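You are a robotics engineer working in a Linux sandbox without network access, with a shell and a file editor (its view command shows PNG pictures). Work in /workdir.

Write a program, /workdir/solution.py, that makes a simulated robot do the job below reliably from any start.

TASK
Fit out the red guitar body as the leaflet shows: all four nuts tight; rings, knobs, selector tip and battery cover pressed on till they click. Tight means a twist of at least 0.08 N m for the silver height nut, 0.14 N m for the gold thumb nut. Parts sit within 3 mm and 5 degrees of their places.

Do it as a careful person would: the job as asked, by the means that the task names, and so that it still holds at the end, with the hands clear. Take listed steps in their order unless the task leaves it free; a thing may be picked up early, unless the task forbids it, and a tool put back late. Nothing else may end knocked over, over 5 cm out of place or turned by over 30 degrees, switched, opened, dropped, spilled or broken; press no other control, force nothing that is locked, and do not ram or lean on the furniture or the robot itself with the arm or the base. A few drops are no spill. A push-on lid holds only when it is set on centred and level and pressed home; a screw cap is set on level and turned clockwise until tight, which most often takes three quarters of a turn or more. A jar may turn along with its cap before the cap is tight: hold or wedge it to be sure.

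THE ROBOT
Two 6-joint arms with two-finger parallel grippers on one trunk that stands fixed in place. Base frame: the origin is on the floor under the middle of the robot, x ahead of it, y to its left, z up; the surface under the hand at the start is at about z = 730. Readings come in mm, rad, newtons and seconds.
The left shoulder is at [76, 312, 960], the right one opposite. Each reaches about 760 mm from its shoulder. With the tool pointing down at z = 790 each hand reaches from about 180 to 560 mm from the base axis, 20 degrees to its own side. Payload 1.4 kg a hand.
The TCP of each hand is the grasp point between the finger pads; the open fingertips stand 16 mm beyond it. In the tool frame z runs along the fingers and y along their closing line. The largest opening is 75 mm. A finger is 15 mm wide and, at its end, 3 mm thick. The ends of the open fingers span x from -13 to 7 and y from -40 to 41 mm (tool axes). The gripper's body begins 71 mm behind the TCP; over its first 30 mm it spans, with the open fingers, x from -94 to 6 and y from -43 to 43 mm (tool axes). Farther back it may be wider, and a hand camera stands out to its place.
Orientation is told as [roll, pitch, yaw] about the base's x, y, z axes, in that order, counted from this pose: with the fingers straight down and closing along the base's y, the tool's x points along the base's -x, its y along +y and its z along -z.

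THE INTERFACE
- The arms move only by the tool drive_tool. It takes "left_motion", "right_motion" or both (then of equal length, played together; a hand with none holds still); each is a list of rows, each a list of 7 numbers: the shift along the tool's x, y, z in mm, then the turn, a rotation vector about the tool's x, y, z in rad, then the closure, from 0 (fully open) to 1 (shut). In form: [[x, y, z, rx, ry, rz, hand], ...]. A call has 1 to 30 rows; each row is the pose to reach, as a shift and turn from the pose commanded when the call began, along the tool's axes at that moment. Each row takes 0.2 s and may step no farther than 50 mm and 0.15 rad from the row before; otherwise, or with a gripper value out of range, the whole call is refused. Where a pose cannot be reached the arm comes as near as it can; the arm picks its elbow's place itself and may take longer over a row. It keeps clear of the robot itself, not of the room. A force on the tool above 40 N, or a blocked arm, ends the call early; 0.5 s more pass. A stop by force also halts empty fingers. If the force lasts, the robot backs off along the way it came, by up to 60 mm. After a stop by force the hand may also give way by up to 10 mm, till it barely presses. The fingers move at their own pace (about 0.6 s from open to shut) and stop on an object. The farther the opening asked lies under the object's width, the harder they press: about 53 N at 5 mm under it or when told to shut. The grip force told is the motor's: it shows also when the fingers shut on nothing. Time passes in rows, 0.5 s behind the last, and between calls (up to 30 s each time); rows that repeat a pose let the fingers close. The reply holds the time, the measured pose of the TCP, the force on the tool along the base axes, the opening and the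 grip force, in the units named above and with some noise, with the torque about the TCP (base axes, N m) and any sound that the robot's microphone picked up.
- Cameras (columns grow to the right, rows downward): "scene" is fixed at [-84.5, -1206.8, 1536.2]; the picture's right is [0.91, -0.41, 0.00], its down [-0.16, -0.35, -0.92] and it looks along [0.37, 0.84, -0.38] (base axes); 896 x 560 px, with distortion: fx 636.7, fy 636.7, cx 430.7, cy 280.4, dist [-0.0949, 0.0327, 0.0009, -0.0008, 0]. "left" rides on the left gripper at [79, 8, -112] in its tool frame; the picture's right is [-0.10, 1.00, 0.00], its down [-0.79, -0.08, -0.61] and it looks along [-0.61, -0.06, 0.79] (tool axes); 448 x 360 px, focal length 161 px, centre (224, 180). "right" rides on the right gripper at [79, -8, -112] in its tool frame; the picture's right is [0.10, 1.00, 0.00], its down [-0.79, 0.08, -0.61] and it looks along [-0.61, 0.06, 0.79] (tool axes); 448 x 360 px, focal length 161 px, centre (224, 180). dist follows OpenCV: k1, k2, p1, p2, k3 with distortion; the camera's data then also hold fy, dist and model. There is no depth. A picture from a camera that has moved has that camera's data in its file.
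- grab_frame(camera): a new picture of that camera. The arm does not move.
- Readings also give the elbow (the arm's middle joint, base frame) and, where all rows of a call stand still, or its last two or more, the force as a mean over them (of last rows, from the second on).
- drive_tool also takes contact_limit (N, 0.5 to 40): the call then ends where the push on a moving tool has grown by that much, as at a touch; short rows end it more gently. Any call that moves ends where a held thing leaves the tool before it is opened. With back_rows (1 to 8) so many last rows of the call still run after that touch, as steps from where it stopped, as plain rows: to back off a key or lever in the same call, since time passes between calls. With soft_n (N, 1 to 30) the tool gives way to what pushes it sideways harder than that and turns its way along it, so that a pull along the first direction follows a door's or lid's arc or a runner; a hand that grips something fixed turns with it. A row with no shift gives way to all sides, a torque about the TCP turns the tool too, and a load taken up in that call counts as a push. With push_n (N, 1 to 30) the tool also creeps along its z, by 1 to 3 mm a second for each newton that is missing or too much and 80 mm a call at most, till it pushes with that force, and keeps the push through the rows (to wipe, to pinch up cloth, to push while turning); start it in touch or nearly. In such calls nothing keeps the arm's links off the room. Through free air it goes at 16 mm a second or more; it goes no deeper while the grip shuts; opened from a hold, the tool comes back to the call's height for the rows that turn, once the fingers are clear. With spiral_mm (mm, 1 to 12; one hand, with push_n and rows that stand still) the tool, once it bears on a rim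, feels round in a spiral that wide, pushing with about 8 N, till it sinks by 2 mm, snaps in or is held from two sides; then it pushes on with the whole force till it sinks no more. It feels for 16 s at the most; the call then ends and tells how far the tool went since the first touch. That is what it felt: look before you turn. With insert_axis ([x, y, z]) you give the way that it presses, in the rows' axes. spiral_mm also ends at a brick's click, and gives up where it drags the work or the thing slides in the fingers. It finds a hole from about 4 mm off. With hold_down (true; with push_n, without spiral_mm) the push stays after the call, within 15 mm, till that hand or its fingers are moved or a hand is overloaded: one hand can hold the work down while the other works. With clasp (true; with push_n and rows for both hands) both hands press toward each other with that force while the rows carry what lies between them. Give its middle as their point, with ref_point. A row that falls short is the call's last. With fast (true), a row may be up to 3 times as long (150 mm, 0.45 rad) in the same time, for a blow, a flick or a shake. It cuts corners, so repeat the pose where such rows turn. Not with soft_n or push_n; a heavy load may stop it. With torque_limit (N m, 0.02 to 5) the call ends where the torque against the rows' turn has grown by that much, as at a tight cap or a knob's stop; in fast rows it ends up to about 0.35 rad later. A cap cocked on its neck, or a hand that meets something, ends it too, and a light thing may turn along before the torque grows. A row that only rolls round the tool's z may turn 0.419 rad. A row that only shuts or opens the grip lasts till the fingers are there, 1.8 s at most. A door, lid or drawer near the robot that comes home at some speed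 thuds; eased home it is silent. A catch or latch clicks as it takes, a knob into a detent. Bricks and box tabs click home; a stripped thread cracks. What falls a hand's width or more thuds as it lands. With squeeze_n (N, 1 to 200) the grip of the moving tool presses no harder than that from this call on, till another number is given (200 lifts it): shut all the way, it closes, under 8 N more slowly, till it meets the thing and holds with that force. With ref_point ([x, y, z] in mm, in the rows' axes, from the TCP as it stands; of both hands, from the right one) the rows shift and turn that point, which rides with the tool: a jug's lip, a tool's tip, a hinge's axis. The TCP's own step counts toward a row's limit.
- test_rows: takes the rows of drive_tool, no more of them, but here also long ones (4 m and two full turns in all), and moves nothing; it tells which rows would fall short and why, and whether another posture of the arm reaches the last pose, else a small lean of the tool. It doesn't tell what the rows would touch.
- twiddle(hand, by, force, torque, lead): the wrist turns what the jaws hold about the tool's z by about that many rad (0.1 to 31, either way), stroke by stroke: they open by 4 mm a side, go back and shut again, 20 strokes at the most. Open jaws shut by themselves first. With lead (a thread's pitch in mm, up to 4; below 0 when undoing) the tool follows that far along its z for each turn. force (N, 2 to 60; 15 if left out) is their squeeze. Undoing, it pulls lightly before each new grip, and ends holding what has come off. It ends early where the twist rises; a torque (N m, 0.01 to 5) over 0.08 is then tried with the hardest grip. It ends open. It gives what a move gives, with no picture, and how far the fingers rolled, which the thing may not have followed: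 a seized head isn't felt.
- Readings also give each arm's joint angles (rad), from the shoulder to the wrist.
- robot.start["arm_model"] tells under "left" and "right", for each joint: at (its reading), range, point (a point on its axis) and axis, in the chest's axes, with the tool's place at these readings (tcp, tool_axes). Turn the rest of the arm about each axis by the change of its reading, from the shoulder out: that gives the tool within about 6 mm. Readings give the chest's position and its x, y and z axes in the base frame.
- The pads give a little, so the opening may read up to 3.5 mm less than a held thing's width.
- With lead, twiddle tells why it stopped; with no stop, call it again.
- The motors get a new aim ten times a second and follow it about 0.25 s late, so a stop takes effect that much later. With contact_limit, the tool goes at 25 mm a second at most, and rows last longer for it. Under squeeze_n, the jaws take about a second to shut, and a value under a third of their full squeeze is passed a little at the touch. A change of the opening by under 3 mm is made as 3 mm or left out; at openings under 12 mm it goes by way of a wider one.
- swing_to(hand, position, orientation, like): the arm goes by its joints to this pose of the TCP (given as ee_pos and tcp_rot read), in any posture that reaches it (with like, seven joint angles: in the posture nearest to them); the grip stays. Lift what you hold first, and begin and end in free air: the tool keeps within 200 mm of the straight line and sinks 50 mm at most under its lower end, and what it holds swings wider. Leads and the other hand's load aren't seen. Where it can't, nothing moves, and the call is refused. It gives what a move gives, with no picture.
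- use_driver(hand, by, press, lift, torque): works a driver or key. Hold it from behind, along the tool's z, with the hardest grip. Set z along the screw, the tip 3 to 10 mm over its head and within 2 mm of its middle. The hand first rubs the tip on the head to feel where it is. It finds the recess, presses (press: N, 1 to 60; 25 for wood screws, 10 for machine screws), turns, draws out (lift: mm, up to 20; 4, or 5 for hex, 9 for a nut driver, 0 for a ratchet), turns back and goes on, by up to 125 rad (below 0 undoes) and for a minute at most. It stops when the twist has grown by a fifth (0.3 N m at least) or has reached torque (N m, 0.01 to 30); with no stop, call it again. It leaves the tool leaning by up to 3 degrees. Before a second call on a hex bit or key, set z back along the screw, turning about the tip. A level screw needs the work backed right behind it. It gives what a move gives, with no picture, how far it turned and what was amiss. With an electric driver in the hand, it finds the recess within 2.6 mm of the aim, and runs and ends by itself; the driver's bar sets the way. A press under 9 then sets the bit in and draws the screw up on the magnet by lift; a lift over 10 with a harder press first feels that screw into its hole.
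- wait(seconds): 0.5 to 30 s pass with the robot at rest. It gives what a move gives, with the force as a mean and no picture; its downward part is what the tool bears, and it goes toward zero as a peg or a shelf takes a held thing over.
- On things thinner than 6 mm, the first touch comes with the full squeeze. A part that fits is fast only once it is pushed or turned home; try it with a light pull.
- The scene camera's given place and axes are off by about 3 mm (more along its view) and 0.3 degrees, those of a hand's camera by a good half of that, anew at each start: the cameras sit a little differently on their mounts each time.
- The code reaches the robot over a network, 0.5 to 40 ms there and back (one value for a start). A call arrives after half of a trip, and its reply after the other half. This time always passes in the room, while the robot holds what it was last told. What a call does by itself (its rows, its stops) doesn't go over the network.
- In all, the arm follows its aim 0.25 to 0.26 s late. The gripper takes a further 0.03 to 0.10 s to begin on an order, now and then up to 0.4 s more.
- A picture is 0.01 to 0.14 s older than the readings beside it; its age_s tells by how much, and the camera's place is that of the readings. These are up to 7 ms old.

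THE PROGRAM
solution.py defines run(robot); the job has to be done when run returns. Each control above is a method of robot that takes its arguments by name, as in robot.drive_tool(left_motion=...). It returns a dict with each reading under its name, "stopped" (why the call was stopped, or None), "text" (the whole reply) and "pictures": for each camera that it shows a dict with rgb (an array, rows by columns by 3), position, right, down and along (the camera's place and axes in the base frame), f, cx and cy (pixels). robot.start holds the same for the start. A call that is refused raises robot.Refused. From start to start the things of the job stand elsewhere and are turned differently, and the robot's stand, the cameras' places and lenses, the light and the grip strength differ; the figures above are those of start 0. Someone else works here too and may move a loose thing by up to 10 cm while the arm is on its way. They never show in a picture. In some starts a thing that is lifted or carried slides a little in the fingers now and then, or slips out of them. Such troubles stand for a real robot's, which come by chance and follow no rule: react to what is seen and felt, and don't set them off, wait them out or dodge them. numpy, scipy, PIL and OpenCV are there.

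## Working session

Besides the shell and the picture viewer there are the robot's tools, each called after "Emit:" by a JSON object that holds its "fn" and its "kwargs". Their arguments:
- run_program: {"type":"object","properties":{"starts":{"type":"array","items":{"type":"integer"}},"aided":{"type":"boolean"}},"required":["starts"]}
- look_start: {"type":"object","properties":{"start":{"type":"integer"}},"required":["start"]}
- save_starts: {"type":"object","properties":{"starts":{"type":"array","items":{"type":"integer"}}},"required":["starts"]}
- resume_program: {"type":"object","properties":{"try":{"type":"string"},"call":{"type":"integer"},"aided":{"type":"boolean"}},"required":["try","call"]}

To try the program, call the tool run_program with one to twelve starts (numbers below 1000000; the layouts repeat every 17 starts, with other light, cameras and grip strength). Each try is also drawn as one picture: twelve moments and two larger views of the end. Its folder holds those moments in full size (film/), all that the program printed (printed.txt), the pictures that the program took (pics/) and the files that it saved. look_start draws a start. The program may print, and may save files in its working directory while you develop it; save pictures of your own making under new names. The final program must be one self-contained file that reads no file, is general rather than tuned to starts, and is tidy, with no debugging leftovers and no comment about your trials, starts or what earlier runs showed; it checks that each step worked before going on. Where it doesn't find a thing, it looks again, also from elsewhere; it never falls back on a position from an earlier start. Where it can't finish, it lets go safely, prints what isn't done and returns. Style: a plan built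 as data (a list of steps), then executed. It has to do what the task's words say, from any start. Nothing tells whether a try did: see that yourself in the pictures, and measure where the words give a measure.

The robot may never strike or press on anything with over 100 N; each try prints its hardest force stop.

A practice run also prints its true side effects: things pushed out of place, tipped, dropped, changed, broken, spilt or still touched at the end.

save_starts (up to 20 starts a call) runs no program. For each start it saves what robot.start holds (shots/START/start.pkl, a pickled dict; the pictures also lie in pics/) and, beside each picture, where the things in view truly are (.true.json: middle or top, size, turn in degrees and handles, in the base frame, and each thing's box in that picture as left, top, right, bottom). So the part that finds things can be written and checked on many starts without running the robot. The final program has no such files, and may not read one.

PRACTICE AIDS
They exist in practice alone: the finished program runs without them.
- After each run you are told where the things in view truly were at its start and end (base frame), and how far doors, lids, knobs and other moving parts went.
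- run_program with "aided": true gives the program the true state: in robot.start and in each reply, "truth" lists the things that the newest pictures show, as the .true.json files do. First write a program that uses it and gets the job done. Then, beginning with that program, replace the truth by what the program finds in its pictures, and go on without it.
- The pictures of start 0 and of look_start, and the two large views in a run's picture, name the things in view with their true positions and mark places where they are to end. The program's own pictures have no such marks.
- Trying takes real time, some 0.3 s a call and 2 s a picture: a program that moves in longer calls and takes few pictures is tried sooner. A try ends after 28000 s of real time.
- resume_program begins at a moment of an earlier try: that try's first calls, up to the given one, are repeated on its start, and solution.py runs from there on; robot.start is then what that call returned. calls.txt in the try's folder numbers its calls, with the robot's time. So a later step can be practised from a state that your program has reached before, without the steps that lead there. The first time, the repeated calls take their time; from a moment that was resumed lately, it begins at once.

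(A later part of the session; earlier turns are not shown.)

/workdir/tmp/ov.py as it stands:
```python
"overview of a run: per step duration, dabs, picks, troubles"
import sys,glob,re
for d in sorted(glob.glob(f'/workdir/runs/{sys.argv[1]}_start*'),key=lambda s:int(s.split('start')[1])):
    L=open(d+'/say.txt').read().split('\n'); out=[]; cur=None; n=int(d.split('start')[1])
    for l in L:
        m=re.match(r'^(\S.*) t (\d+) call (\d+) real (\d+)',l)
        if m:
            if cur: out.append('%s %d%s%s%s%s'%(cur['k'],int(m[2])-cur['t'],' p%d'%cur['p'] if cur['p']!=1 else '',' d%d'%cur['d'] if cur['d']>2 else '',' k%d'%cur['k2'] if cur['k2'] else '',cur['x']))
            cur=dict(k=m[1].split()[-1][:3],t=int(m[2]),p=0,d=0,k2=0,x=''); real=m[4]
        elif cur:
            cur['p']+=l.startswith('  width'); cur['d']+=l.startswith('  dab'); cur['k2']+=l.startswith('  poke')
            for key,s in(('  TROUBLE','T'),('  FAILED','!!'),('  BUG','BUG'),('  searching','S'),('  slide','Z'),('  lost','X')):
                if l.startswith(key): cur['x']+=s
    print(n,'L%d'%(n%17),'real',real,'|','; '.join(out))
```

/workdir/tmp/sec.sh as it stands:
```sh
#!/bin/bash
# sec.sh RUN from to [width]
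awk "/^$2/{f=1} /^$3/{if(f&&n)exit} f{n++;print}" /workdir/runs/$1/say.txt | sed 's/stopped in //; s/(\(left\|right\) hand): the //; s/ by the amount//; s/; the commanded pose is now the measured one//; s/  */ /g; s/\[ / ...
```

Emit:
{"fn": "run_program", "kwargs": {"starts": [188,189,190,192,193,194,195,196,197,198,200,202], "aided": true}}

```text
start 188: the program ran to its end; ended at 3636 s after 1587 calls; force stops 1, the hardest at 40 N; side effects: none; picture: runs/035_start188/film.png
truly, at the start (base frame, mm): black guitar pickup middle [387.0, 88.0, 755.0], turned -69.0 degrees; silver guitar pickup middle [536.0, 245.0, 755.0], turned -90.0 degrees; silver guitar bridge middle [472.0, 364.0, 747.0], turned -13.0 degrees; gold tailpiece middle [467.0, 236.0, 748.0], turned -173.0 degrees; silver control plate middle [650.0, -394.0, 758.0], turned 47.0 degrees; pickup selector middle [724.0, -306.0, 751.0], turned 132.0 degrees; blue preamp battery middle [564.0, -319.0, 750.0], turned -15.0 degrees; cream pickup ring middle [715.0, 362.0, 743.0], turned 112.0 degrees; cream pickup ring middle [649.0, 245.0, 746.0], turned -90.0 degrees; silver height nut middle [619.0, 326.0, 746.0], turned 2.0 degrees; gold thumb nut middle [371.0, 172.0, 741.0], turned -163.0 degrees; silver height nut middle [371.0, 250.0, 734.0], turned -74.0 degrees; gold thumb nut middle [403.0, 323.0, 748.0], turned -104.0 degrees; black control knob middle [396.0, -443.0, 750.0], turned 161.0 degrees; black control knob middle [400.0, -129.0, 750.0], turned 28.0 degrees; orange selector tip middle [349.0, -351.0, 736.0], turned 113.0 degrees
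truly, at the end (base frame, mm): black guitar pickup middle [566.0, -106.0, 777.0], turned -89.0 degrees; silver guitar pickup middle [564.0, -31.0, 777.0], turned -89.0 degrees; silver guitar bridge middle [564.0, 22.0, 793.0], turned -89.0 degrees; gold tailpiece middle [563.0, 69.0, 787.0], turned -89.0 degrees; silver control plate middle [480.0, 32.0, 780.0], turned -89.0 degrees; pickup selector middle [488.0, -126.0, 783.0], turned 158.0 degrees; blue preamp battery middle [651.0, 31.0, 764.0], turned -90.0 degrees; cream pickup ring middle [565.0, -30.0, 782.0], turned 91.0 degrees; cream pickup ring middle [566.0, -106.0, 782.0], turned -89.0 degrees; silver height nut middle [601.0, 22.0, 784.0], turned -23.0 degrees; gold thumb nut middle [522.0, 67.0, 800.0], turned 24.0 degrees; silver height nut middle [527.0, 20.0, 784.0], turned 21.0 degrees; gold thumb nut middle [604.0, 69.0, 800.0], turned 155.0 degrees; orange selector tip middle [488.0, -126.0, 801.0], turned 163.0 degrees; black battery cover middle [652.0, 32.0, 783.0], turned 91.0 degrees
The guitar is fitted out.

start 189: the program ran to its end; ended at 3636 s after 1594 calls; force stops 0; side effects: none; picture: runs/035_start189/film.png
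truly, at the start (base frame, mm): black guitar pickup middle [544.0, 452.0, 755.0], turned 59.0 degrees; silver guitar pickup middle [455.0, 427.0, 755.0], turned -26.0 degrees; silver guitar bridge middle [677.0, 251.0, 747.0], turned -69.0 degrees; gold tailpiece middle [536.0, 272.0, 748.0], turned -90.0 degrees; silver control plate middle [713.0, -279.0, 755.0], turned -177.0 degrees; pickup selector middle [516.0, -334.0, 763.0], turned 160.0 degrees; blue preamp battery middle [371.0, -173.0, 746.0], turned -112.0 degrees; cream pickup ring middle [644.0, 447.0, 746.0], turned -153.0 degrees; cream pickup ring middle [604.0, 339.0, 746.0], turned -103.0 degrees; silver height nut middle [359.0, 433.0, 734.0], turned 29.0 degrees; gold thumb nut middle [368.0, 176.0, 740.0], turned 86.0 degrees; silver height nut middle [453.0, 307.0, 746.0], turned -113.0 degrees; gold thumb nut middle [366.0, 339.0, 740.0], turned -86.0 degrees; black control knob middle [402.0, 113.0, 750.0], turned 131.0 degrees; black control knob middle [547.0, -238.0, 750.0], turned -28.0 degrees; orange selector tip middle [430.0, -206.0, 748.0], turned 58.0 degrees
truly, at the end (base frame, mm): black guitar pickup middle [567.0, -8.0, 777.0], turned 88.0 degrees; silver guitar pickup middle [568.0, 68.0, 777.0], turned -93.0 degrees; silver guitar bridge middle [571.0, 118.0, 793.0], turned -91.0 degrees; gold tailpiece middle [570.0, 166.0, 787.0], turned -92.0 degrees; silver control plate middle [486.0, 137.0, 780.0], turned -92.0 degrees; pickup selector middle [487.0, -25.0, 783.0], turned -177.0 degrees; cream pickup ring middle [568.0, 68.0, 782.0], turned -94.0 degrees; cream pickup ring middle [566.0, -8.0, 782.0], turned -92.0 degrees; silver height nut middle [533.0, 120.0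, 784.0], turned -39.0 degrees; gold thumb nut middle [530.0, 167.0, 800.0], turned 88.0 degrees; silver height nut middle [607.0, 118.0, 784.0], turned -131.0 degrees; gold thumb nut middle [612.0, 164.0, 800.0], turned 9.0 degrees; black control knob middle [486.0, 109.0, 793.0], turned -28.0 degrees; black control knob middle [487.0, 165.0, 793.0], turned -18.0 degrees; orange selector tip middle [487.0, -25.0, 801.0], turned 177.0 degrees; black battery cover middle [658.0, 125.0, 783.0], turned 88.0 degrees
The guitar is fitted out.

start 190: the program ran to its end; ended at 3070 s after 1375 calls; force stops 0; side effects: none; picture: runs/035_start190/film.png
truly, at the start (base frame, mm): black guitar pickup middle [508.0, 421.0, 754.0], turned 25.0 degrees; silver guitar pickup middle [495.0, 287.0, 755.0], turned 170.0 degrees; silver guitar bridge middle [599.0, 220.0, 747.0], turned -90.0 degrees; gold tailpiece middle [332.0, 183.0, 748.0], turned -161.0 degrees; silver control plate middle [680.0, -288.0, 754.0], turned -25.0 degrees; pickup selector middle [554.0, -284.0, 763.0], turned 1.0 degrees; blue preamp battery middle [617.0, -225.0, 750.0], turned -49.0 degrees; cream pickup ring middle [667.0, 384.0, 745.0], turned -115.0 degrees; cream pickup ring middle [599.0, 295.0, 746.0], turned -90.0 degrees; silver height nut middle [383.0, 403.0, 746.0], turned -70.0 degrees; gold thumb nut middle [314.0, 267.0, 740.0], turned -84.0 degrees; silver height nut middle [368.0, 296.0, 746.0], turned 31.0 degrees; gold thumb nut middle [435.0, 240.0, 748.0], turned 96.0 degrees; black control knob middle [499.0, -212.0, 750.0], turned -70.0 degrees; black control knob middle [339.0, -291.0, 750.0], turned -179.0 degrees; orange selector tip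 middle [604.0, -388.0, 748.0], turned -28.0 degrees
truly, at the end (base frame, mm): black guitar pickup middle [516.0, -55.0, 777.0], turned 89.0 degrees; silver guitar pickup middle [516.0, 21.0, 777.0], turned 89.0 degrees; silver guitar bridge middle [517.0, 72.0, 793.0], turned -90.0 degrees; gold tailpiece middle [517.0, 120.0, 787.0], turned -91.0 degrees; silver control plate middle [433.0, 85.0, 780.0], turned -91.0 degrees; pickup selector middle [437.0, -73.0, 783.0], turned 171.0 degrees; blue preamp battery middle [605.0, 81.0, 764.0], turned -90.0 degrees; cream pickup ring middle [517.0, 21.0, 782.0], turned -91.0 degrees; cream pickup ring middle [516.0, -55.0, 782.0], turned -91.0 degrees; silver height nut middle [554.0, 72.0, 784.0], turned -111.0 degrees; gold thumb nut middle [477.0, 119.0, 800.0], turned 53.0 degrees; gold thumb nut middle [559.0, 119.0, 800.0], turned 172.0 degrees; black control knob middle [434.0, 113.0, 793.0], turned 106.0 degrees; black control knob middle [433.0, 57.0, 793.0], turned -139.0 degrees; orange selector tip middle [437.0, -73.0, 801.0], turned 176.0 degrees; black battery cover middle [605.0, 80.0, 783.0], turned -90.0 degrees
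The guitar is fitted out.

start 192: the program ran to its end; ended at 3502 s after 1538 calls; force stops 0; side effects: none; picture: runs/035_start192/film.png
truly, at the start (base frame, mm): black guitar pickup middle [455.0, 432.0, 751.0], turned 158.0 degrees; silver guitar pickup middle [562.0, 293.0, 755.0], turned -88.0 degrees; silver guitar bridge middle [599.0, 220.0, 747.0], turned -90.0 degrees; gold tailpiece middle [420.0, 211.0, 748.0], turned 71.0 degrees; silver control plate middle [639.0, -251.0, 758.0], turned 17.0 degrees; pickup selector middle [627.0, -418.0, 763.0], turned -157.0 degrees; blue preamp battery middle [373.0, -375.0, 750.0], turned 53.0 degrees; cream pickup ring middle [605.0, 425.0, 743.0], turned -82.0 degrees; cream pickup ring middle [678.0, 293.0, 747.0], turned -61.0 degrees; silver height nut middle [395.0, 269.0, 746.0], turned -89.0 degrees; gold thumb nut middle [311.0, 209.0, 736.0], turned -11.0 degrees; silver height nut middle [347.0, 280.0, 746.0], turned -33.0 degrees; gold thumb nut middle [313.0, 353.0, 740.0], turned -74.0 degrees; black control knob middle [428.0, -230.0, 750.0], turned -136.0 degrees; black control knob middle [437.0, -330.0, 750.0], turned -24.0 degrees; orange selector tip middle [482.0, -375.0, 748.0], turned 75.0 degrees
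truly, at the end (base frame, mm): black guitar pickup middle [515.0, -54.0, 777.0], turned -90.0 degrees; silver guitar pickup middle [516.0, 22.0, 777.0], turned -90.0 degrees; silver guitar bridge middle [517.0, 73.0, 793.0], turned -90.0 degrees; gold tailpiece middle [517.0, 120.0, 787.0], turned 89.0 degrees; silver control plate middle [433.0, 87.0, 780.0], turned -90.0 degrees; pickup selector middle [437.0, -70.0, 783.0], turned -110.0 degrees; blue preamp battery middle [604.0, 83.0, 764.0], turned -90.0 degrees; cream pickup ring middle [516.0, -54.0, 782.0], turned -90.0 degrees; cream pickup ring middle [516.0, 22.0, 782.0], turned -89.0 degrees; gold thumb nut middle [558.0, 120.0, 800.0], turned -59.0 degrees; silver height nut middle [554.0, 73.0, 784.0], turned -48.0 degrees; gold thumb nut middle [476.0, 121.0, 800.0], turned -114.0 degrees; black control knob middle [433.0, 59.0, 793.0], turned 40.0 degrees; black control knob middle [433.0, 115.0, 793.0], turned 28.0 degrees; black battery cover middle [605.0, 82.0, 783.0], turned 90.0 degrees
The guitar is fitted out.

start 193: the program ran to its end; ended at 3793 s after 1681 calls; force stops 0; side effects: none; picture: runs/035_start193/film.png
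truly, at the start (base frame, mm): black guitar pickup middle [483.0, 253.0, 755.0], turned 89.0 degrees; silver guitar pickup middle [364.0, 387.0, 749.0], turned -80.0 degrees; silver guitar bridge middle [471.0, 330.0, 747.0], turned 55.0 degrees; gold tailpiece middle [319.0, -93.0, 745.0], turned 162.0 degrees; silver control plate middle [675.0, -368.0, 754.0], turned -167.0 degrees; pickup selector middle [467.0, -364.0, 763.0], turned 36.0 degrees; blue preamp battery middle [544.0, -354.0, 750.0], turned 104.0 degrees; cream pickup ring middle [671.0, 342.0, 743.0], turned 69.0 degrees; cream pickup ring middle [642.0, 240.0, 746.0], turned -115.0 degrees; silver height nut middle [409.0, 147.0, 746.0], turned -85.0 degrees; gold thumb nut middle [352.0, 110.0, 748.0], turned -155.0 degrees; silver height nut middle [345.0, 318.0, 746.0], turned -169.0 degrees; gold thumb nut middle [344.0, 274.0, 748.0], turned -50.0 degrees; black control knob middle [413.0, -271.0, 750.0], turned 20.0 degrees; black control knob middle [622.0, -263.0, 750.0], turned 67.0 degrees; orange selector tip middle [467.0, -435.0, 748.0], turned 89.0 degrees
truly, at the end (base frame, mm): black guitar pickup middle [515.0, -103.0, 777.0], turned 90.0 degrees; silver guitar pickup middle [514.0, -26.0, 777.0], turned 90.0 degrees; silver guitar bridge middle [514.0, 25.0, 793.0], turned 90.0 degrees; gold tailpiece middle [514.0, 71.0, 787.0], turned 89.0 degrees; silver control plate middle [431.0, 36.0, 780.0], turned -90.0 degrees; pickup selector middle [437.0, -122.0, 783.0], turned 77.0 degrees; blue preamp battery middle [602.0, 34.0, 764.0], turned -89.0 degrees; cream pickup ring middle [516.0, -103.0, 782.0], turned 90.0 degrees; cream pickup ring middle [515.0, -27.0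, 782.0], turned -90.0 degrees; silver height nut middle [478.0, 24.0, 784.0], turned -99.0 degrees; gold thumb nut middle [474.0, 71.0, 800.0], turned 178.0 degrees; silver height nut middle [552.0, 24.0, 784.0], turned -82.0 degrees; gold thumb nut middle [556.0, 71.0, 800.0], turned -102.0 degrees; black control knob middle [431.0, 64.0, 793.0], turned 68.0 degrees; black control knob middle [431.0, 8.0, 793.0], turned 111.0 degrees
The guitar is fitted out.

start 194: the program ran to its end; ended at 5632 s after 2771 calls; force stops 0; side effects: none; picture: runs/035_start194/film.png
truly, at the start (base frame, mm): black guitar pickup middle [554.0, 408.0, 755.0], turned -172.0 degrees; silver guitar pickup middle [462.0, 446.0, 749.0], turned 90.0 degrees; silver guitar bridge middle [411.0, 151.0, 747.0], turned 175.0 degrees; gold tailpiece middle [371.0, 245.0, 736.0], turned 0.0 degrees; silver control plate middle [483.0, -437.0, 754.0], turned 42.0 degrees; pickup selector middle [584.0, -324.0, 763.0], turned -161.0 degrees; blue preamp battery middle [421.0, -239.0, 750.0], turned 176.0 degrees; cream pickup ring middle [630.0, 412.0, 746.0], turned -159.0 degrees; cream pickup ring middle [701.0, 289.0, 747.0], turned 75.0 degrees; silver height nut middle [677.0, 202.0, 746.0], turned 154.0 degrees; gold thumb nut middle [588.0, 220.0, 748.0], turned -108.0 degrees; silver height nut middle [420.0, 304.0, 746.0], turned -147.0 degrees; gold thumb nut middle [366.0, 337.0, 740.0], turned -81.0 degrees; black control knob middle [722.0, -256.0, 740.0], turned -104.0 degrees; black control knob middle [534.0, -345.0, 750.0], turned 89.0 degrees; orange selector tip middle [406.0, -184.0, 748.0], turned 63.0 degrees
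truly, at the end (base frame, mm): black guitar pickup middle [565.0, -59.0, 777.0], turned 88.0 degrees; silver guitar pickup middle [568.0, 17.0, 777.0], turned 88.0 degrees; silver guitar bridge middle [570.0, 68.0, 793.0], turned -91.0 degrees; gold tailpiece middle [572.0, 115.0, 787.0], turned 89.0 degrees; silver control plate middle [487.0, 84.0, 780.0], turned -92.0 degrees; pickup selector middle [486.0, -75.0, 783.0], turned -131.0 degrees; cream pickup ring middle [566.0, -59.0, 782.0], turned -91.0 degrees; cream pickup ring middle [569.0, 17.0, 782.0], turned 88.0 degrees; silver height nut middle [533.0, 69.0, 784.0], turned 130.0 degrees; gold thumb nut middle [613.0, 113.0, 800.0], turned -140.0 degrees; silver height nut middle [607.0, 67.0, 784.0], turned -180.0 degrees; gold thumb nut middle [531.0, 116.0, 800.0], turned -9.0 degrees; black control knob middle [488.0, 112.0, 793.0], turned 1.0 degrees; black control knob middle [486.0, 56.0, 793.0], turned 165.0 degrees; orange selector tip middle [486.0, -75.0, 801.0], turned -41.0 degrees; black battery cover middle [659.0, 74.0, 783.0], turned -93.0 degrees
The guitar is fitted out.

start 195: the program ran to its end; ended at 3977 s after 1719 calls; force stops 0; side effects: none; picture: runs/035_start195/film.png
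truly, at the start (base frame, mm): black guitar pickup middle [520.0, 479.0, 751.0], turned 122.0 degrees; silver guitar pickup middle [536.0, 345.0, 755.0], turned -90.0 degrees; silver guitar bridge middle [649.0, 270.0, 747.0], turned -90.0 degrees; gold tailpiece middle [441.0, 244.0, 748.0], turned -86.0 degrees; silver control plate middle [687.0, -295.0, 758.0], turned -122.0 degrees; pickup selector middle [399.0, -171.0, 763.0], turned -154.0 degrees; blue preamp battery middle [394.0, -302.0, 750.0], turned -24.0 degrees; cream pickup ring middle [682.0, 462.0, 746.0], turned -57.0 degrees; cream pickup ring middle [436.0, 399.0, 746.0], turned -9.0 degrees; silver height nut middle [441.0, 285.0, 746.0], turned -158.0 degrees; gold thumb nut middle [369.0, 331.0, 736.0], turned 30.0 degrees; silver height nut middle [374.0, 443.0, 740.0], turned 30.0 degrees; gold thumb nut middle [362.0, 214.0, 736.0], turned 178.0 degrees; black control knob middle [469.0, -355.0, 750.0], turned 3.0 degrees; black control knob middle [730.0, -198.0, 738.0], turned -89.0 degrees; orange selector tip middle [568.0, -284.0, 748.0], turned 152.0 degrees
truly, at the end (base frame, mm): black guitar pickup middle [566.0, -9.0, 777.0], turned 88.0 degrees; silver guitar pickup middle [569.0, 68.0, 777.0], turned -92.0 degrees; silver guitar bridge middle [570.0, 119.0, 793.0], turned -92.0 degrees; gold tailpiece middle [572.0, 166.0, 787.0], turned -93.0 degrees; silver control plate middle [488.0, 135.0, 780.0], turned -92.0 degrees; pickup selector middle [487.0, -24.0, 783.0], turned 71.0 degrees; cream pickup ring middle [569.0, 67.0, 782.0], turned -92.0 degrees; cream pickup ring middle [566.0, -9.0, 782.0], turned -92.0 degrees; silver height nut middle [534.0, 120.0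, 784.0], turned 29.0 degrees; gold thumb nut middle [614.0, 164.0, 800.0], turned 74.0 degrees; silver height nut middle [608.0, 117.0, 784.0], turned -103.0 degrees; gold thumb nut middle [532.0, 167.0, 800.0], turned -123.0 degrees; black control knob middle [487.0, 107.0, 793.0], turned 58.0 degrees; black control knob middle [489.0, 163.0, 793.0], turned 170.0 degrees; orange selector tip middle [487.0, -24.0, 801.0], turned 177.0 degrees; black battery cover middle [659.0, 124.0, 783.0], turned -92.0 degrees
The guitar is fitted out.

start 196: the program ran to its end; ended at 3013 s after 1320 calls; force stops 0; side effects: none; picture: runs/035_start196/film.png
truly, at the start (base frame, mm): black guitar pickup middle [436.0, 425.0, 755.0], turned -90.0 degrees; silver guitar pickup middle [439.0, 356.0, 755.0], turned -123.0 degrees; silver guitar bridge middle [505.0, 451.0, 747.0], turned -16.0 degrees; gold tailpiece middle [295.0, 455.0, 748.0], turned 21.0 degrees; silver control plate middle [615.0, -261.0, 754.0], turned 120.0 degrees; pickup selector middle [579.0, -341.0, 763.0], turned 171.0 degrees; blue preamp battery middle [455.0, -304.0, 750.0], turned 83.0 degrees; cream pickup ring middle [629.0, 475.0, 742.0], turned -103.0 degrees; cream pickup ring middle [604.0, 371.0, 747.0], turned -128.0 degrees; silver height nut middle [282.0, 169.0, 746.0], turned -36.0 degrees; gold thumb nut middle [263.0, 77.0, 740.0], turned -82.0 degrees; silver height nut middle [435.0, 273.0, 746.0], turned -15.0 degrees; black control knob middle [337.0, -161.0, 750.0], turned 9.0 degrees; black control knob middle [492.0, -206.0, 750.0], turned 88.0 degrees; orange selector tip middle [455.0, -225.0, 748.0], turned 124.0 degrees; black battery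 cover middle [405.0, -381.0, 748.0], turned 8.0 degrees
truly, at the end (base frame, mm): black guitar pickup middle [465.0, -3.0, 777.0], turned -90.0 degrees; silver guitar pickup middle [466.0, 73.0, 777.0], turned -90.0 degrees; silver guitar bridge middle [467.0, 124.0, 793.0], turned -90.0 degrees; gold tailpiece middle [468.0, 172.0, 787.0], turned 89.0 degrees; silver control plate middle [384.0, 139.0, 780.0], turned -91.0 degrees; pickup selector middle [387.0, -21.0, 783.0], turned -136.0 degrees; cream pickup ring middle [467.0, 73.0, 782.0], turned -90.0 degrees; cream pickup ring middle [466.0, -3.0, 782.0], turned -90.0 degrees; silver height nut middle [504.0, 123.0, 784.0], turned -30.0 degrees; gold thumb nut middle [427.0, 172.0, 800.0], turned 3.0 degrees; silver height nut middle [430.0, 125.0, 784.0], turned 178.0 degrees; gold thumb nut middle [509.0, 170.0, 800.0], turned 48.0 degrees; black control knob middle [384.0, 167.0, 793.0], turned 52.0 degrees; black control knob middle [383.0, 111.0, 793.0], turned -97.0 degrees; orange selector tip middle [387.0, -21.0, 801.0], turned -53.0 degrees; black battery cover middle [555.0, 132.0, 783.0], turned 89.0 degrees
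The guitar is fitted out.

start 197: the program ran to its end; ended at 3663 s after 1598 calls; force stops 0; side effects: none; picture: runs/035_start197/film.png
truly, at the start (base frame, mm): black guitar pickup middle [559.0, 250.0, 755.0], turned -2.0 degrees; silver guitar pickup middle [522.0, 180.0, 755.0], turned 87.0 degrees; silver guitar bridge middle [658.0, 129.0, 747.0], turned 89.0 degrees; gold tailpiece middle [389.0, 155.0, 748.0], turned -25.0 degrees; silver control plate middle [543.0, -543.0, 754.0], turned -148.0 degrees; pickup selector middle [444.0, -473.0, 763.0], turned -42.0 degrees; blue preamp battery middle [390.0, -342.0, 750.0], turned -14.0 degrees; cream pickup ring middle [700.0, 330.0, 742.0], turned -11.0 degrees; cream pickup ring middle [649.0, 195.0, 746.0], turned -90.0 degrees; silver height nut middle [563.0, 111.0, 746.0], turned -86.0 degrees; gold thumb nut middle [383.0, 274.0, 748.0], turned -19.0 degrees; gold thumb nut middle [407.0, 65.0, 748.0], turned -10.0 degrees; black control knob middle [705.0, -367.0, 750.0], turned -32.0 degrees; black control knob middle [567.0, -423.0, 750.0], turned 134.0 degrees; orange selector tip middle [402.0, -236.0, 748.0], turned 68.0 degrees; black battery cover middle [653.0, -530.0, 748.0], turned -180.0 degrees
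truly, at the end (base frame, mm): black guitar pickup middle [565.0, -159.0, 777.0], turned -91.0 degrees; silver guitar pickup middle [566.0, -82.0, 777.0], turned 88.0 degrees; silver guitar bridge middle [566.0, -30.0, 793.0], turned 89.0 degrees; gold tailpiece middle [566.0, 16.0, 787.0], turned -92.0 degrees; silver control plate middle [483.0, -17.0, 780.0], turned -91.0 degrees; pickup selector middle [486.0, -175.0, 783.0], turned -13.0 degrees; blue preamp battery middle [654.0, -24.0, 764.0], turned -91.0 degrees; cream pickup ring middle [566.0, -82.0, 782.0], turned -92.0 degrees; cream pickup ring middle [565.0, -158.0, 782.0], turned -91.0 degrees; gold thumb nut middle [526.0, 16.0, 800.0], turned 67.0 degrees; gold thumb nut middle [608.0, 15.0, 800.0], turned -27.0 degrees; black control knob middle [482.0, -45.0, 793.0], turned 21.0 degrees; black control knob middle [483.0, 11.0, 793.0], turned -168.0 degrees; orange selector tip middle [486.0, -175.0, 801.0], turned 175.0 degrees; black battery cover middle [655.0, -23.0, 783.0], turned 89.0 degrees
The guitar is fitted out.

start 198: the program ran to its end; ended at 3656 s after 1647 calls; force stops 0; side effects: none; picture: runs/035_start198/film.png
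truly, at the start (base frame, mm): black guitar pickup middle [458.0, 269.0, 755.0], turned 174.0 degrees; silver guitar pickup middle [370.0, 135.0, 752.0], turned 17.0 degrees; silver guitar bridge middle [676.0, 155.0, 747.0], turned 69.0 degrees; gold tailpiece middle [530.0, 240.0, 748.0], turned 167.0 degrees; silver control plate middle [638.0, -480.0, 758.0], turned -21.0 degrees; pickup selector middle [400.0, -130.0, 763.0], turned 88.0 degrees; blue preamp battery middle [375.0, -276.0, 748.0], turned -150.0 degrees; cream pickup ring middle [440.0, 377.0, 743.0], turned 54.0 degrees; cream pickup ring middle [674.0, 231.0, 746.0], turned -80.0 degrees; silver height nut middle [537.0, 153.0, 746.0], turned -133.0 degrees; gold thumb nut middle [363.0, -41.0, 736.0], turned -118.0 degrees; silver height nut middle [394.0, 287.0, 746.0], turned -134.0 degrees; gold thumb nut middle [361.0, 58.0, 736.0], turned 95.0 degrees; black control knob middle [404.0, -62.0, 750.0], turned -98.0 degrees; black control knob middle [406.0, -358.0, 750.0], turned 82.0 degrees; orange selector tip middle [560.0, -319.0, 748.0], turned 75.0 degrees
truly, at the end (base frame, mm): black guitar pickup middle [565.0, -105.0, 777.0], turned -90.0 degrees; silver guitar pickup middle [565.0, -28.0, 777.0], turned 90.0 degrees; silver guitar bridge middle [564.0, 24.0, 793.0], turned 91.0 degrees; gold tailpiece middle [565.0, 70.0, 787.0], turned 90.0 degrees; silver control plate middle [481.0, 35.0, 780.0], turned -89.0 degrees; pickup selector middle [487.0, -124.0, 783.0], turned 84.0 degrees; blue preamp battery middle [652.0, 34.0, 764.0], turned -89.0 degrees; cream pickup ring middle [566.0, -104.0, 782.0], turned -90.0 degrees; cream pickup ring middle [565.0, -28.0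, 782.0], turned -90.0 degrees; silver height nut middle [528.0, 23.0, 784.0], turned -18.0 degrees; gold thumb nut middle [523.0, 70.0, 800.0], turned -154.0 degrees; silver height nut middle [602.0, 23.0, 784.0], turned -166.0 degrees; gold thumb nut middle [605.0, 70.0, 800.0], turned 60.0 degrees; black control knob middle [481.0, 7.0, 793.0], turned -81.0 degrees; black control knob middle [480.0, 63.0, 793.0], turned 133.0 degrees; orange selector tip middle [487.0, -124.0, 801.0], turned -29.0 degrees
The guitar is fitted out.

start 200: the program ran to its end; ended at 5420 s after 2364 calls; force stops 0; side effects: pedal power4 b was pushed out of place; pedal power4 a was pushed out of place; pedal power4 lead was pushed out of place; picture: runs/035_start200/film.png
truly, at the start (base frame, mm): black guitar pickup middle [407.0, 455.0, 755.0], turned -27.0 degrees; silver guitar pickup middle [336.0, 297.0, 755.0], turned -154.0 degrees; silver guitar bridge middle [549.0, 270.0, 747.0], turned -90.0 degrees; gold tailpiece middle [477.0, 319.0, 748.0], turned 2.0 degrees; silver control plate middle [548.0, -211.0, 758.0], turned 33.0 degrees; pickup selector middle [282.0, -68.0, 763.0], turned 88.0 degrees; blue preamp battery middle [500.0, -332.0, 750.0], turned 135.0 degrees; cream pickup ring middle [584.0, 449.0, 746.0], turned -72.0 degrees; cream pickup ring middle [558.0, 325.0, 746.0], turned -91.0 degrees; silver height nut middle [295.0, 385.0, 746.0], turned -59.0 degrees; gold thumb nut middle [292.0, 18.0, 748.0], turned -121.0 degrees; silver height nut middle [265.0, 176.0, 734.0], turned -67.0 degrees; gold thumb nut middle [276.0, 484.0, 736.0], turned -163.0 degrees; black control knob middle [283.0, -227.0, 750.0],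 turned -116.0 degrees; black control knob middle [340.0, -202.0, 750.0], turned -42.0 degrees; orange selector tip middle [639.0, -57.0, 736.0], turned -91.0 degrees
truly, at the end (base frame, mm): black guitar pickup middle [543.0, -42.0, 777.0], turned -49.0 degrees; silver guitar pickup middle [494.0, 15.0, 777.0], turned -49.0 degrees; silver guitar bridge middle [461.0, 54.0, 793.0], turned -49.0 degrees; gold tailpiece middle [431.0, 91.0, 787.0], turned 131.0 degrees; silver control plate middle [740.0, -145.0, 758.0], turned 74.0 degrees; pickup selector middle [327.0, -96.0, 751.0], turned -174.0 degrees; blue preamp battery middle [522.0, 120.0, 764.0], turned -49.0 degrees; cream pickup ring middle [494.0, 16.0, 782.0], turned -50.0 degrees; cream pickup ring middle [544.0, -42.0, 782.0], turned -49.0 degrees; silver height nut middle [433.0, 30.0, 784.0], turned -71.0 degrees; gold thumb nut middle [462.0, 117.0, 800.0], turned 71.0 degrees; silver height nut middle [489.0, 79.0, 784.0], turned -173.0 degrees; gold thumb nut middle [399.0, 63.0, 800.0], turned 107.0 degrees; black control knob middle [550.0, -330.0, 750.0], turned -76.0 degrees; black control knob middle [577.0, -274.0, 750.0], turned -1.0 degrees; black battery cover middle [738.0, -338.0, 751.0], turned -59.0 degrees
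FAILED battery
FAILED selector
TIME UP

start 202: the program ran to its end; ended at 3392 s after 1495 calls; force stops 0; side effects: none; picture: runs/035_start202/film.png
truly, at the start (base frame, mm): black guitar pickup middle [413.0, 433.0, 749.0], turned 88.0 degrees; silver guitar pickup middle [511.0, 363.0, 755.0], turned -161.0 degrees; silver guitar bridge middle [559.0, 268.0, 747.0], turned -109.0 degrees; gold tailpiece middle [486.0, 222.0, 748.0], turned -90.0 degrees; silver control plate middle [593.0, -334.0, 758.0], turned 159.0 degrees; pickup selector middle [382.0, -360.0, 763.0], turned 2.0 degrees; blue preamp battery middle [398.0, -233.0, 750.0], turned -2.0 degrees; cream pickup ring middle [656.0, 381.0, 744.0], turned -179.0 degrees; cream pickup ring middle [422.0, 336.0, 746.0], turned 6.0 degrees; silver height nut middle [354.0, 248.0, 746.0], turned 131.0 degrees; gold thumb nut middle [353.0, 330.0, 748.0], turned 56.0 degrees; silver height nut middle [394.0, 254.0, 746.0], turned 175.0 degrees; gold thumb nut middle [352.0, 401.0, 748.0], turned 110.0 degrees; black control knob middle [340.0, -97.0, 750.0], turned -42.0 degrees; black control knob middle [467.0, -299.0, 750.0], turned 119.0 degrees; orange selector tip middle [432.0, -339.0, 748.0], turned 100.0 degrees
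truly, at the end (base frame, mm): black guitar pickup middle [515.0, -52.0, 777.0], turned -90.0 degrees; silver guitar pickup middle [515.0, 24.0, 777.0], turned -90.0 degrees; silver guitar bridge middle [515.0, 75.0, 793.0], turned -89.0 degrees; gold tailpiece middle [515.0, 122.0, 787.0], turned -90.0 degrees; silver control plate middle [431.0, 87.0, 780.0], turned -90.0 degrees; pickup selector middle [437.0, -70.0, 783.0], turned 41.0 degrees; blue preamp battery middle [602.0, 85.0, 764.0], turned -90.0 degrees; cream pickup ring middle [515.0, 24.0, 782.0], turned 90.0 degrees; cream pickup ring middle [515.0, -52.0, 782.0], turned 90.0 degrees; silver height nut middle [552.0, 75.0, 784.0], turned -20.0 degrees; gold thumb nut middle [474.0, 121.0, 800.0], turned -1.0 degrees; silver height nut middle [478.0, 74.0, 784.0], turned 145.0 degrees; gold thumb nut middle [556.0, 122.0, 800.0], turned 41.0 degrees; black control knob middle [431.0, 59.0, 793.0], turned -32.0 degrees; black control knob middle [431.0, 115.0, 793.0], turned -110.0 degrees; orange selector tip middle [437.0, -70.0, 801.0], turned -54.0 degrees
The guitar is fitted out.
```

```bash
cd /workdir && python3 tmp/ov.py 035 | cut -c1-220 | head -80
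```

```text
188 L1 real 2867 | nut 568 d3; nut 545 d5; tai 57; bri 78; nut 568 d4; nut 512 p2 d3; pic 86; pic 77; rin 164 p2; rin 116 p2; bat 142 p2; sel 59; pla 139 p2; cov 88; tip 140 p3; kno 58; kno 99 d3
189 L2 real 2712 | nut 529; nut 445 d3; tai 63; bri 81; nut 647 p2; nut 486 p2 d3; pic 98; pic 95; rin 120 p2; rin 64; bat 149 p2; sel 61; pla 156 p2; cov 153 p2; tip 125 p2; kno 79; kno 135 p2
190 L3 real 2395 | nut 453; nut 354; tai 54; bri 39; nut 464; nut 453 p2; pic 62; pic 120 p2; rin 116 p2; rin 58; bat 156 p2; sel 108 p2T; pla 123 p2; cov 138 p2; tip 110 p2; kno 64; kno 61
192 L5 real 2818 | nut 518 d3; nut 360; tai 60; bri 53; nut 501 d3; nut 513 p2 d3; pic 92; pic 146 p2; rin 187 p2T; rin 61; bat 181 p2; sel 55; pla 158 p2 d3; cov 157 p2; tip 190 p3; kno 69; kno 64
193 L6 real 2781 | nut 473; nut 415 d3; tai 143 p2; bri 63; nut 563 d3; nut 422 d3; pic 139 p2; pic 177 p3T; rin 137 p2; rin 67; bat 133 p2; sel 56; pla 512 p3 d23T; cov 112; tip 135 p2 d3; kno 47; kno 62
194 L7 real 3558 | nut 510; nut 447; tai 162ZZ; bri 67; nut 527; nut 487 p2 d3; pic 2308 p4SSSTSSSSSTSSSSSTSSSSS; pic 96; rin 128 p2; rin 54; bat 134 p2; sel 66; pla 124 p2; cov 102 p2; tip 97 p2; kno 60; kno 125 p2
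195 L8 real 3002 | nut 706 p2; nut 402; tai 56; bri 82; nut 610; nut 392 d3; pic 68; pic 165 p2; rin 167 p2; rin 62; bat 158 p2; sel 83; pla 153 p2; cov 144 p2; tip 106 p2; kno 344 d16; kno 120 p2
196 L9 real 2430 | nut 340; nut 417; tai 58; bri 51; nut 435 d4; nut 527 p3 d3; pic 89 p2TX; pic 88; rin 119 p2; rin 59; bat 139 p2; sel 60; pla 141 p2; cov 117 p2; tip 98 p2; kno 58; kno 77
197 L10 real 2828 | nut 610 p2; nut 483; tai 63; bri 62; nut 684 d7; nut 481; pic 68; pic 139 p2; rin 138 p2; rin 120 p2; bat 68; sel 52; pla 118 p2; cov 141 p2; tip 131 p2 d3; kno 103 p2; kno 64
198 L11 real 2792 | nut 518; nut 442; tai 85 d3; bri 70; nut 514; nut 519 d5; pic 111 p2; pic 207 p3TX; rin 152 p2; rin 88; bat 220 p3; sel 52; pla 147 p2; cov 173 p2; tip 107 p2; kno 49; kno 66
200 L13 real 4201 | nut 398; nut 371 d3; tai 68; bri 49; nut 489 d5; nut 412; pic 63; pic 65; rin 64; rin 66; bat 851 p6TTTTTTTST!!; sel 1828 p8 d88TTTTTTTT!!; pla 560 p0SSSTSSSTS
202 L15 real 2534 | nut 517; nut 424; tai 69; bri 51; nut 560; nut 461; pic 80; pic 152 p2; rin 106 p2; rin 82; bat 225 p3TX; sel 62; pla 87; cov 125 p2; tip 115 p2; kno 54; kno 88
```

View /workdir/runs/035_start200/film.png

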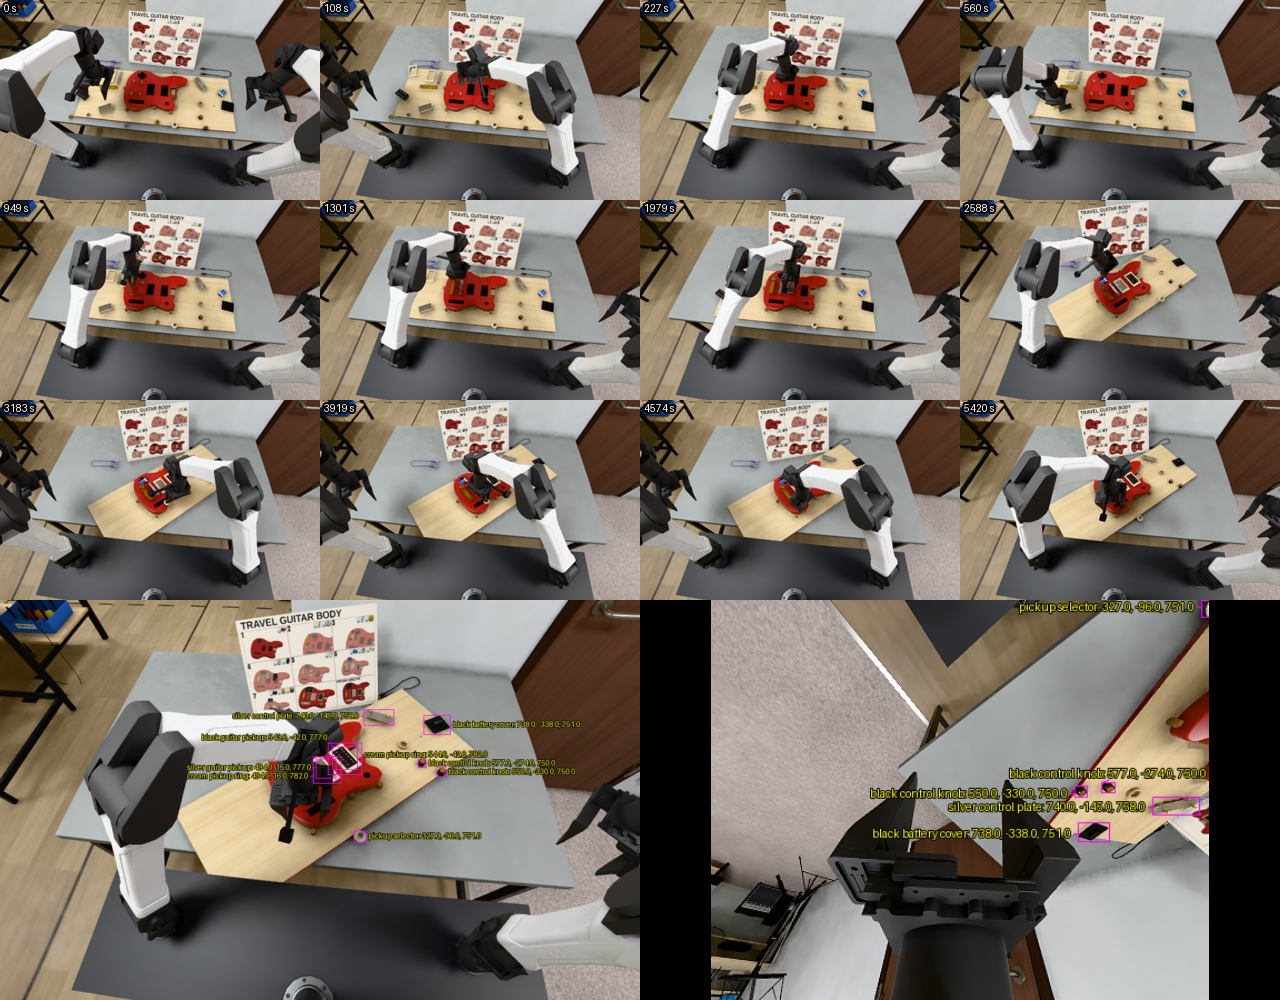

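```bash
cd /workdir && tmp/sec.sh 035_start200 "^battery " "^selector" 200 | head -120
```

```text
battery t 2181 call 990 real 1453 cpu 92
 seen [1.32] [0.86] [375.3 33.5 -27.5] T0 err [-0. -0.4 0.5] trueT 0
 plan 17.0 take 1.2 onward 8.3 stops 224
 seen [1.31, 1.09] [0.87, 0.89] [375.4 33.8 -27.5] T0 err [0.1 -0.1 0.5] trueT 0
 right tilt 8 final False opening 44 miss [0.1 -0.8 -0.5]
 width 25.0 of 26.0
 load 0.82 found 79/79 value 0.92 gain -0.01 moved 0.9 err [0.1 0.5 -0.4] trueT 0
 put at [156. -126. -36.] tilt 7 slant 0 lift 0.0 miss [0.3 -1.3 1.5]
 seen [1.12] [0.8] [157.4 -128. -27.5] T0 err [0. 0.1 0.5] trueT 0
 plan 12.4 take 1.0 onward 8.3 stops 0
 seen [1.08] [0.72] [158.8 -127.8 -27.5] T0 err [1.5 0.3 0.5] trueT 0
 plan 10.4 take 1.4 onward 8.3 stops 0
 seen [1.07, 1.03] [0.72, 0.8] [158.9 -127.8 -27.5] T0 err [1.5 0.3 0.5] trueT 0
 left tilt 15 final True opening 44 miss [0.5 -0.4 0. ]
 width 24.8 of 26.0
 load 0.80 found 71/72 value 0.79 gain -0.01 moved 1.3 err [1.1 -0.3 0.7] trueT 0
 fitting at tilt 17 lift 0.0
 load 0.70 found 64/67 value 0.75 gain 0.03 moved 1.0 err [0.2 -0.1 0.1] trueT 1
 load 0.73 found 68/68 value 0.79 gain 0.00 moved 0.9 err [0.8 -0.3 0.3] trueT 0
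 dab 0 aim [0. 0.] top 22.5 landed [-0.6 -1.4 22.6] now [-0.4 -0.8 21.6]
 load 0.74 found 69/70 value 0.75 gain 0.02 moved 1.2 err [0.4 -0.3 0.4] trueT 1
 dab 1 aim [0.2 0.2] top 22.5 landed [-0.4 -1.4 15. ] now [-0.4 -1.4 15. ]
 sink left 2.6 z 5.7 F [-7.8, 2.6, -0.2] w 24.8
 sink left -0.9 z 2.2 F [-10.3, 2.7, 0.9] w 24.8
 wider 0.19 0.17 [-13. -11.3 2. ]
 inspect 0.38/0.42 found 21/23 like -0.28 off [0.3 0.7 0. 0. 0. -0.3] true [-86.7 87.9 10. ] yaw -90.0 T 5
 TROUBLE the arm was stopped on its way | stops so far: 1 | row 11 arm was blocked (hand on something outside)
 wider 0.16 0.20 [-1.7 -12.4 1.3]
 wider 0.16 0.21 [13. 10.7 -0.1]
 inspect 0.25/0.22 found 10/14 like -0.57 off [1.7 -1.4 -0. 0.1 0. -0.3] true [-73.7 57.9 -12. ] yaw -51.0 T 0
 TROUBLE the arm was stopped on its way | stops so far: 2 | row 11 arm was blocked (hand on something outside)
 wider 0.18 0.20 [16.5 -3. -0.6]
 wider 0.17 0.21 [15. 8.8 -0.4]
 inspect 0.16/0.20 found 8/14 like -1.04 off [1.7 0.3 0.1 -0. -0. 1. ] true [-76.7 55.9 -14. ] yaw -49.0 T 0
 wider 0.15 0.12 [15.6 18.9 0.2]
 inspect 0.15/0.18 found 19/27 like -1.18 off [-0.3 1.2 0.1 -0. -0. -0.1] true [-76.7 55.9 -14. ] yaw -49.0 T 0
 wider 0.14 0.18 [16.5 17.8 0.2]
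 inspect 0.15/0.17 found 29/40 like -1.17 off [-0.8 0.6 -0.2 0. -0. 1.3] true [-76.7 55.9 -14. ] yaw -49.0 T 0
 TROUBLE the battery did not come to sit in its place | 
 wider 0.16 0.22 [13.8 16.3 0.6]
 wider 0.15 0.22 [14.9 10.4 0. ]
 seen [0.32] [0.62] [-74.8 49.1 25.3] T106 err [1.8 -6.8 39.3] trueT 0
 plan 33.0 take 2.9 onward 8.3 stops 224
 wider 0.15 0.17 [15.9 14.7 0.2]
 seen [0.14, 0.15] [0.42, 0.5] [-77.5 41. 27.6] T30 err [-0.8 -14.9 41.6] trueT 0
 seen [0.25] [0.59] [-78.3 44.7 24.9] T29 err [-1.7 -11.2 38.9] trueT 0
 plan 17.7 take 1.7 onward 8.3 stops 224
 left tilt 10 final False opening 44 miss [-0.5 -0.1 -0.2]
 width 0.0 of 26.0
 TROUBLE the battery did not lie between the fingers as planned | 
 wider 0.18 0.19 [14.7 0.8 0.4]
 wider 0.18 0.19 [15. 17.1 -0.5]
 seen [0.37] [0.61] [-71.5 46.8 26.3] T101 err [5.2 -9.1 40.3] trueT 0
 plan 35.0 take 3.8 onward 8.3 stops 224
 wider 0.15 0.18 [16.7 15.3 0.4]
 seen [0.21, 0.25] [0.48, 0.53] [-79.4 44.4 26.8] T29 err [-2.8 -11.5 40.8] trueT 0
 plan 18.8 take 2.0 onward 8.3 stops 224
 wider 0.18 0.20 [4.3 17. 0.4]
 seen [-0.21, 0.15, -0.35] [0.25, 0.48, 0.19] [-78.3 44. 30. ] T88 err [-1.7 -11.9 44. ] trueT 0
 seen [0.23] [0.79] [-99.2 32.7 31.7] T81 err [-22.6 -23.2 45.7] trueT 0
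 plan 32.9 take 3.0 onward 8.3 stops 224
 wider 0.18 0.19 [16.1 4.9 0.8]
 seen [0.1, 0.22] [0.43, 0.51] [-90.6 42.4 21.4] T76 err [-14. -13.5 35.4] trueT 0
 seen [0.37] [0.65] [-81.1 45.5 28.6] T28 err [-4.5 -10.4 42.6] trueT 0
 plan 18.5 take 1.8 onward 8.3 stops 224
 wider 0.18 0.19 [-14.2 2.5 0.1]
 wider 0.15 0.19 [13.1 10.5 0.9]
 battery has moved from [-81.1 45.5 28.6] to [-75.8 54.3 8.5]
 seen [0.35] [0.5] [-79.6 50.4 20.7] T42 err [-3. -5.5 34.7] trueT 0
 plan 20.9 take 3.4 onward 8.3 stops 224
 wider 0.19 0.22 [-12.3 10.1 -0.2]
 seen [0.18, -0.08] [0.41, 0.54] [-84. 45.3 23.1] T37 err [-7.4 -10.6 37.1] trueT 0
 plan 19.7 take 2.2 onward 8.3 stops 224
 left tilt 30 final False opening 44 miss [-0. -1.2 -0.1]
 width 0.0 of 26.0
 TROUBLE the battery did not lie between the fingers as planned | 
 wider 0.17 0.19 [15. 9.1 0.8]
 wider 0.18 0.23 [13.9 14. -0.4]
 seen [0.34] [0.56] [-72.4 47.6 26.2] T93 err [4.2 -8.3 40.2] trueT 0
 plan 34.6 take 3.6 onward 8.3 stops 224
 wider 0.16 0.20 [15.4 17.7 0.9]
 seen [0.17, 0.15] [0.47, 0.52] [-81.6 46.1 28.5] T29 err [-5. -9.8 42.5] trueT 0
 plan 20.4 take 4.0 onward 8.3 stops 224
 left tilt 18 final False opening 44 miss [-0.5 -2.6 0.3]
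 width 0.0 of 26.0
 TROUBLE the battery did not lie between the fingers as planned | 
 wider 0.17 0.19 [14.5 1.3 0.5]
 battery has moved from [-81.6 46.1 28.5] to [-75.5 51.7 8.5]
 wider 0.16 0.21 [14.3 16.4 -0.1]
 seen [-0.16] [0.25] [-72.2 57.9 12.7] T90 err [4.4 2. 26.7] trueT 0
 wider 0.14 0.18 [15.7 -5.7 -0.2]
 seen [0.24] [0.58] [-79.6 52.8 21.2] T96 err [-2.9 -3.1 35.2] trueT 0
 plan 36.0 take 4.5 onward 8.3 stops 224
 wider 0.16 0.19 [16.5 8.2 1. ]
 seen [0.05, 0.07] [0.42, 0.47] [-83.8 43.5 28.9] T27 err [-7.2 -12.4 42.9] trueT 0
 seen [0.27] [0.6] [-83.5 44.6 26.5] T31 err [-6.8 -11.3 40.5] trueT 0
 wider 0.16 0.19 [12.8 16.5 1.8]
 wider 0.19 0.21 [9.2 16.3 -0.3]
 battery has moved from [-79.6 52.8 21.2] to [-74.2 54.3 8.5]
 wider 0.17 0.18 [15.9 -0.1 0.2]
 battery has moved from [-88.9 39.2 8.5] to [-77.7 52.4 8.5]
 seen [0.29] [0.52] [-77.4 50.7 22.9] T87 err [-0.7 -5.2 36.9] trueT 0
 plan 34.2 take 3.9 onward 8.3 stops 224
 wider 0.17 0.19 [15.4 9.8 -0. ]
 seen [0.14, -0.01] [0.5, 0.41] [-83.7 56.4 24.7] T89 err [-7.1 0.5 38.7] trueT 0
 seen [0.28] [0.59] [-81.3 55.6 16.4] T26 err [-4.6 -0.3 30.4] trueT 0
 wider 0.15 0.17 [15.3 1.6 0.4]
 wider 0.18 0.21 [14.5 16.3 0.5]
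 wider 0.19 0.18 [16.4 -3.2 0.4]
 battery has moved from [-77.4 50.7 22.9] to [-74.5 57.1 8.5]
 wider 0.16 0.19 [13.2 9.2 0.4]
 seen [0.13] [0.5] [-79.5 39.8 29. ] T48 err [-2.8 -16.1 43. ] trueT 0
 TROUBLE no way was found to take the battery | 
 wider 0.17 0.19 [14.2 9.5 0. ]
 searching for the battery
 wider 0.15 0.17 [6.7 17. 0.6]
 wider 0.26 0.29 [14.8 1.8 0.2]
 wider 0.15 0.17 [-13.3 -10.7 0.4]
 wider 0.14 0.14 [9.9 -11.2 -0.1]
 wider 0.16 0.20 [-17.1 -6.9 -0.3]
```

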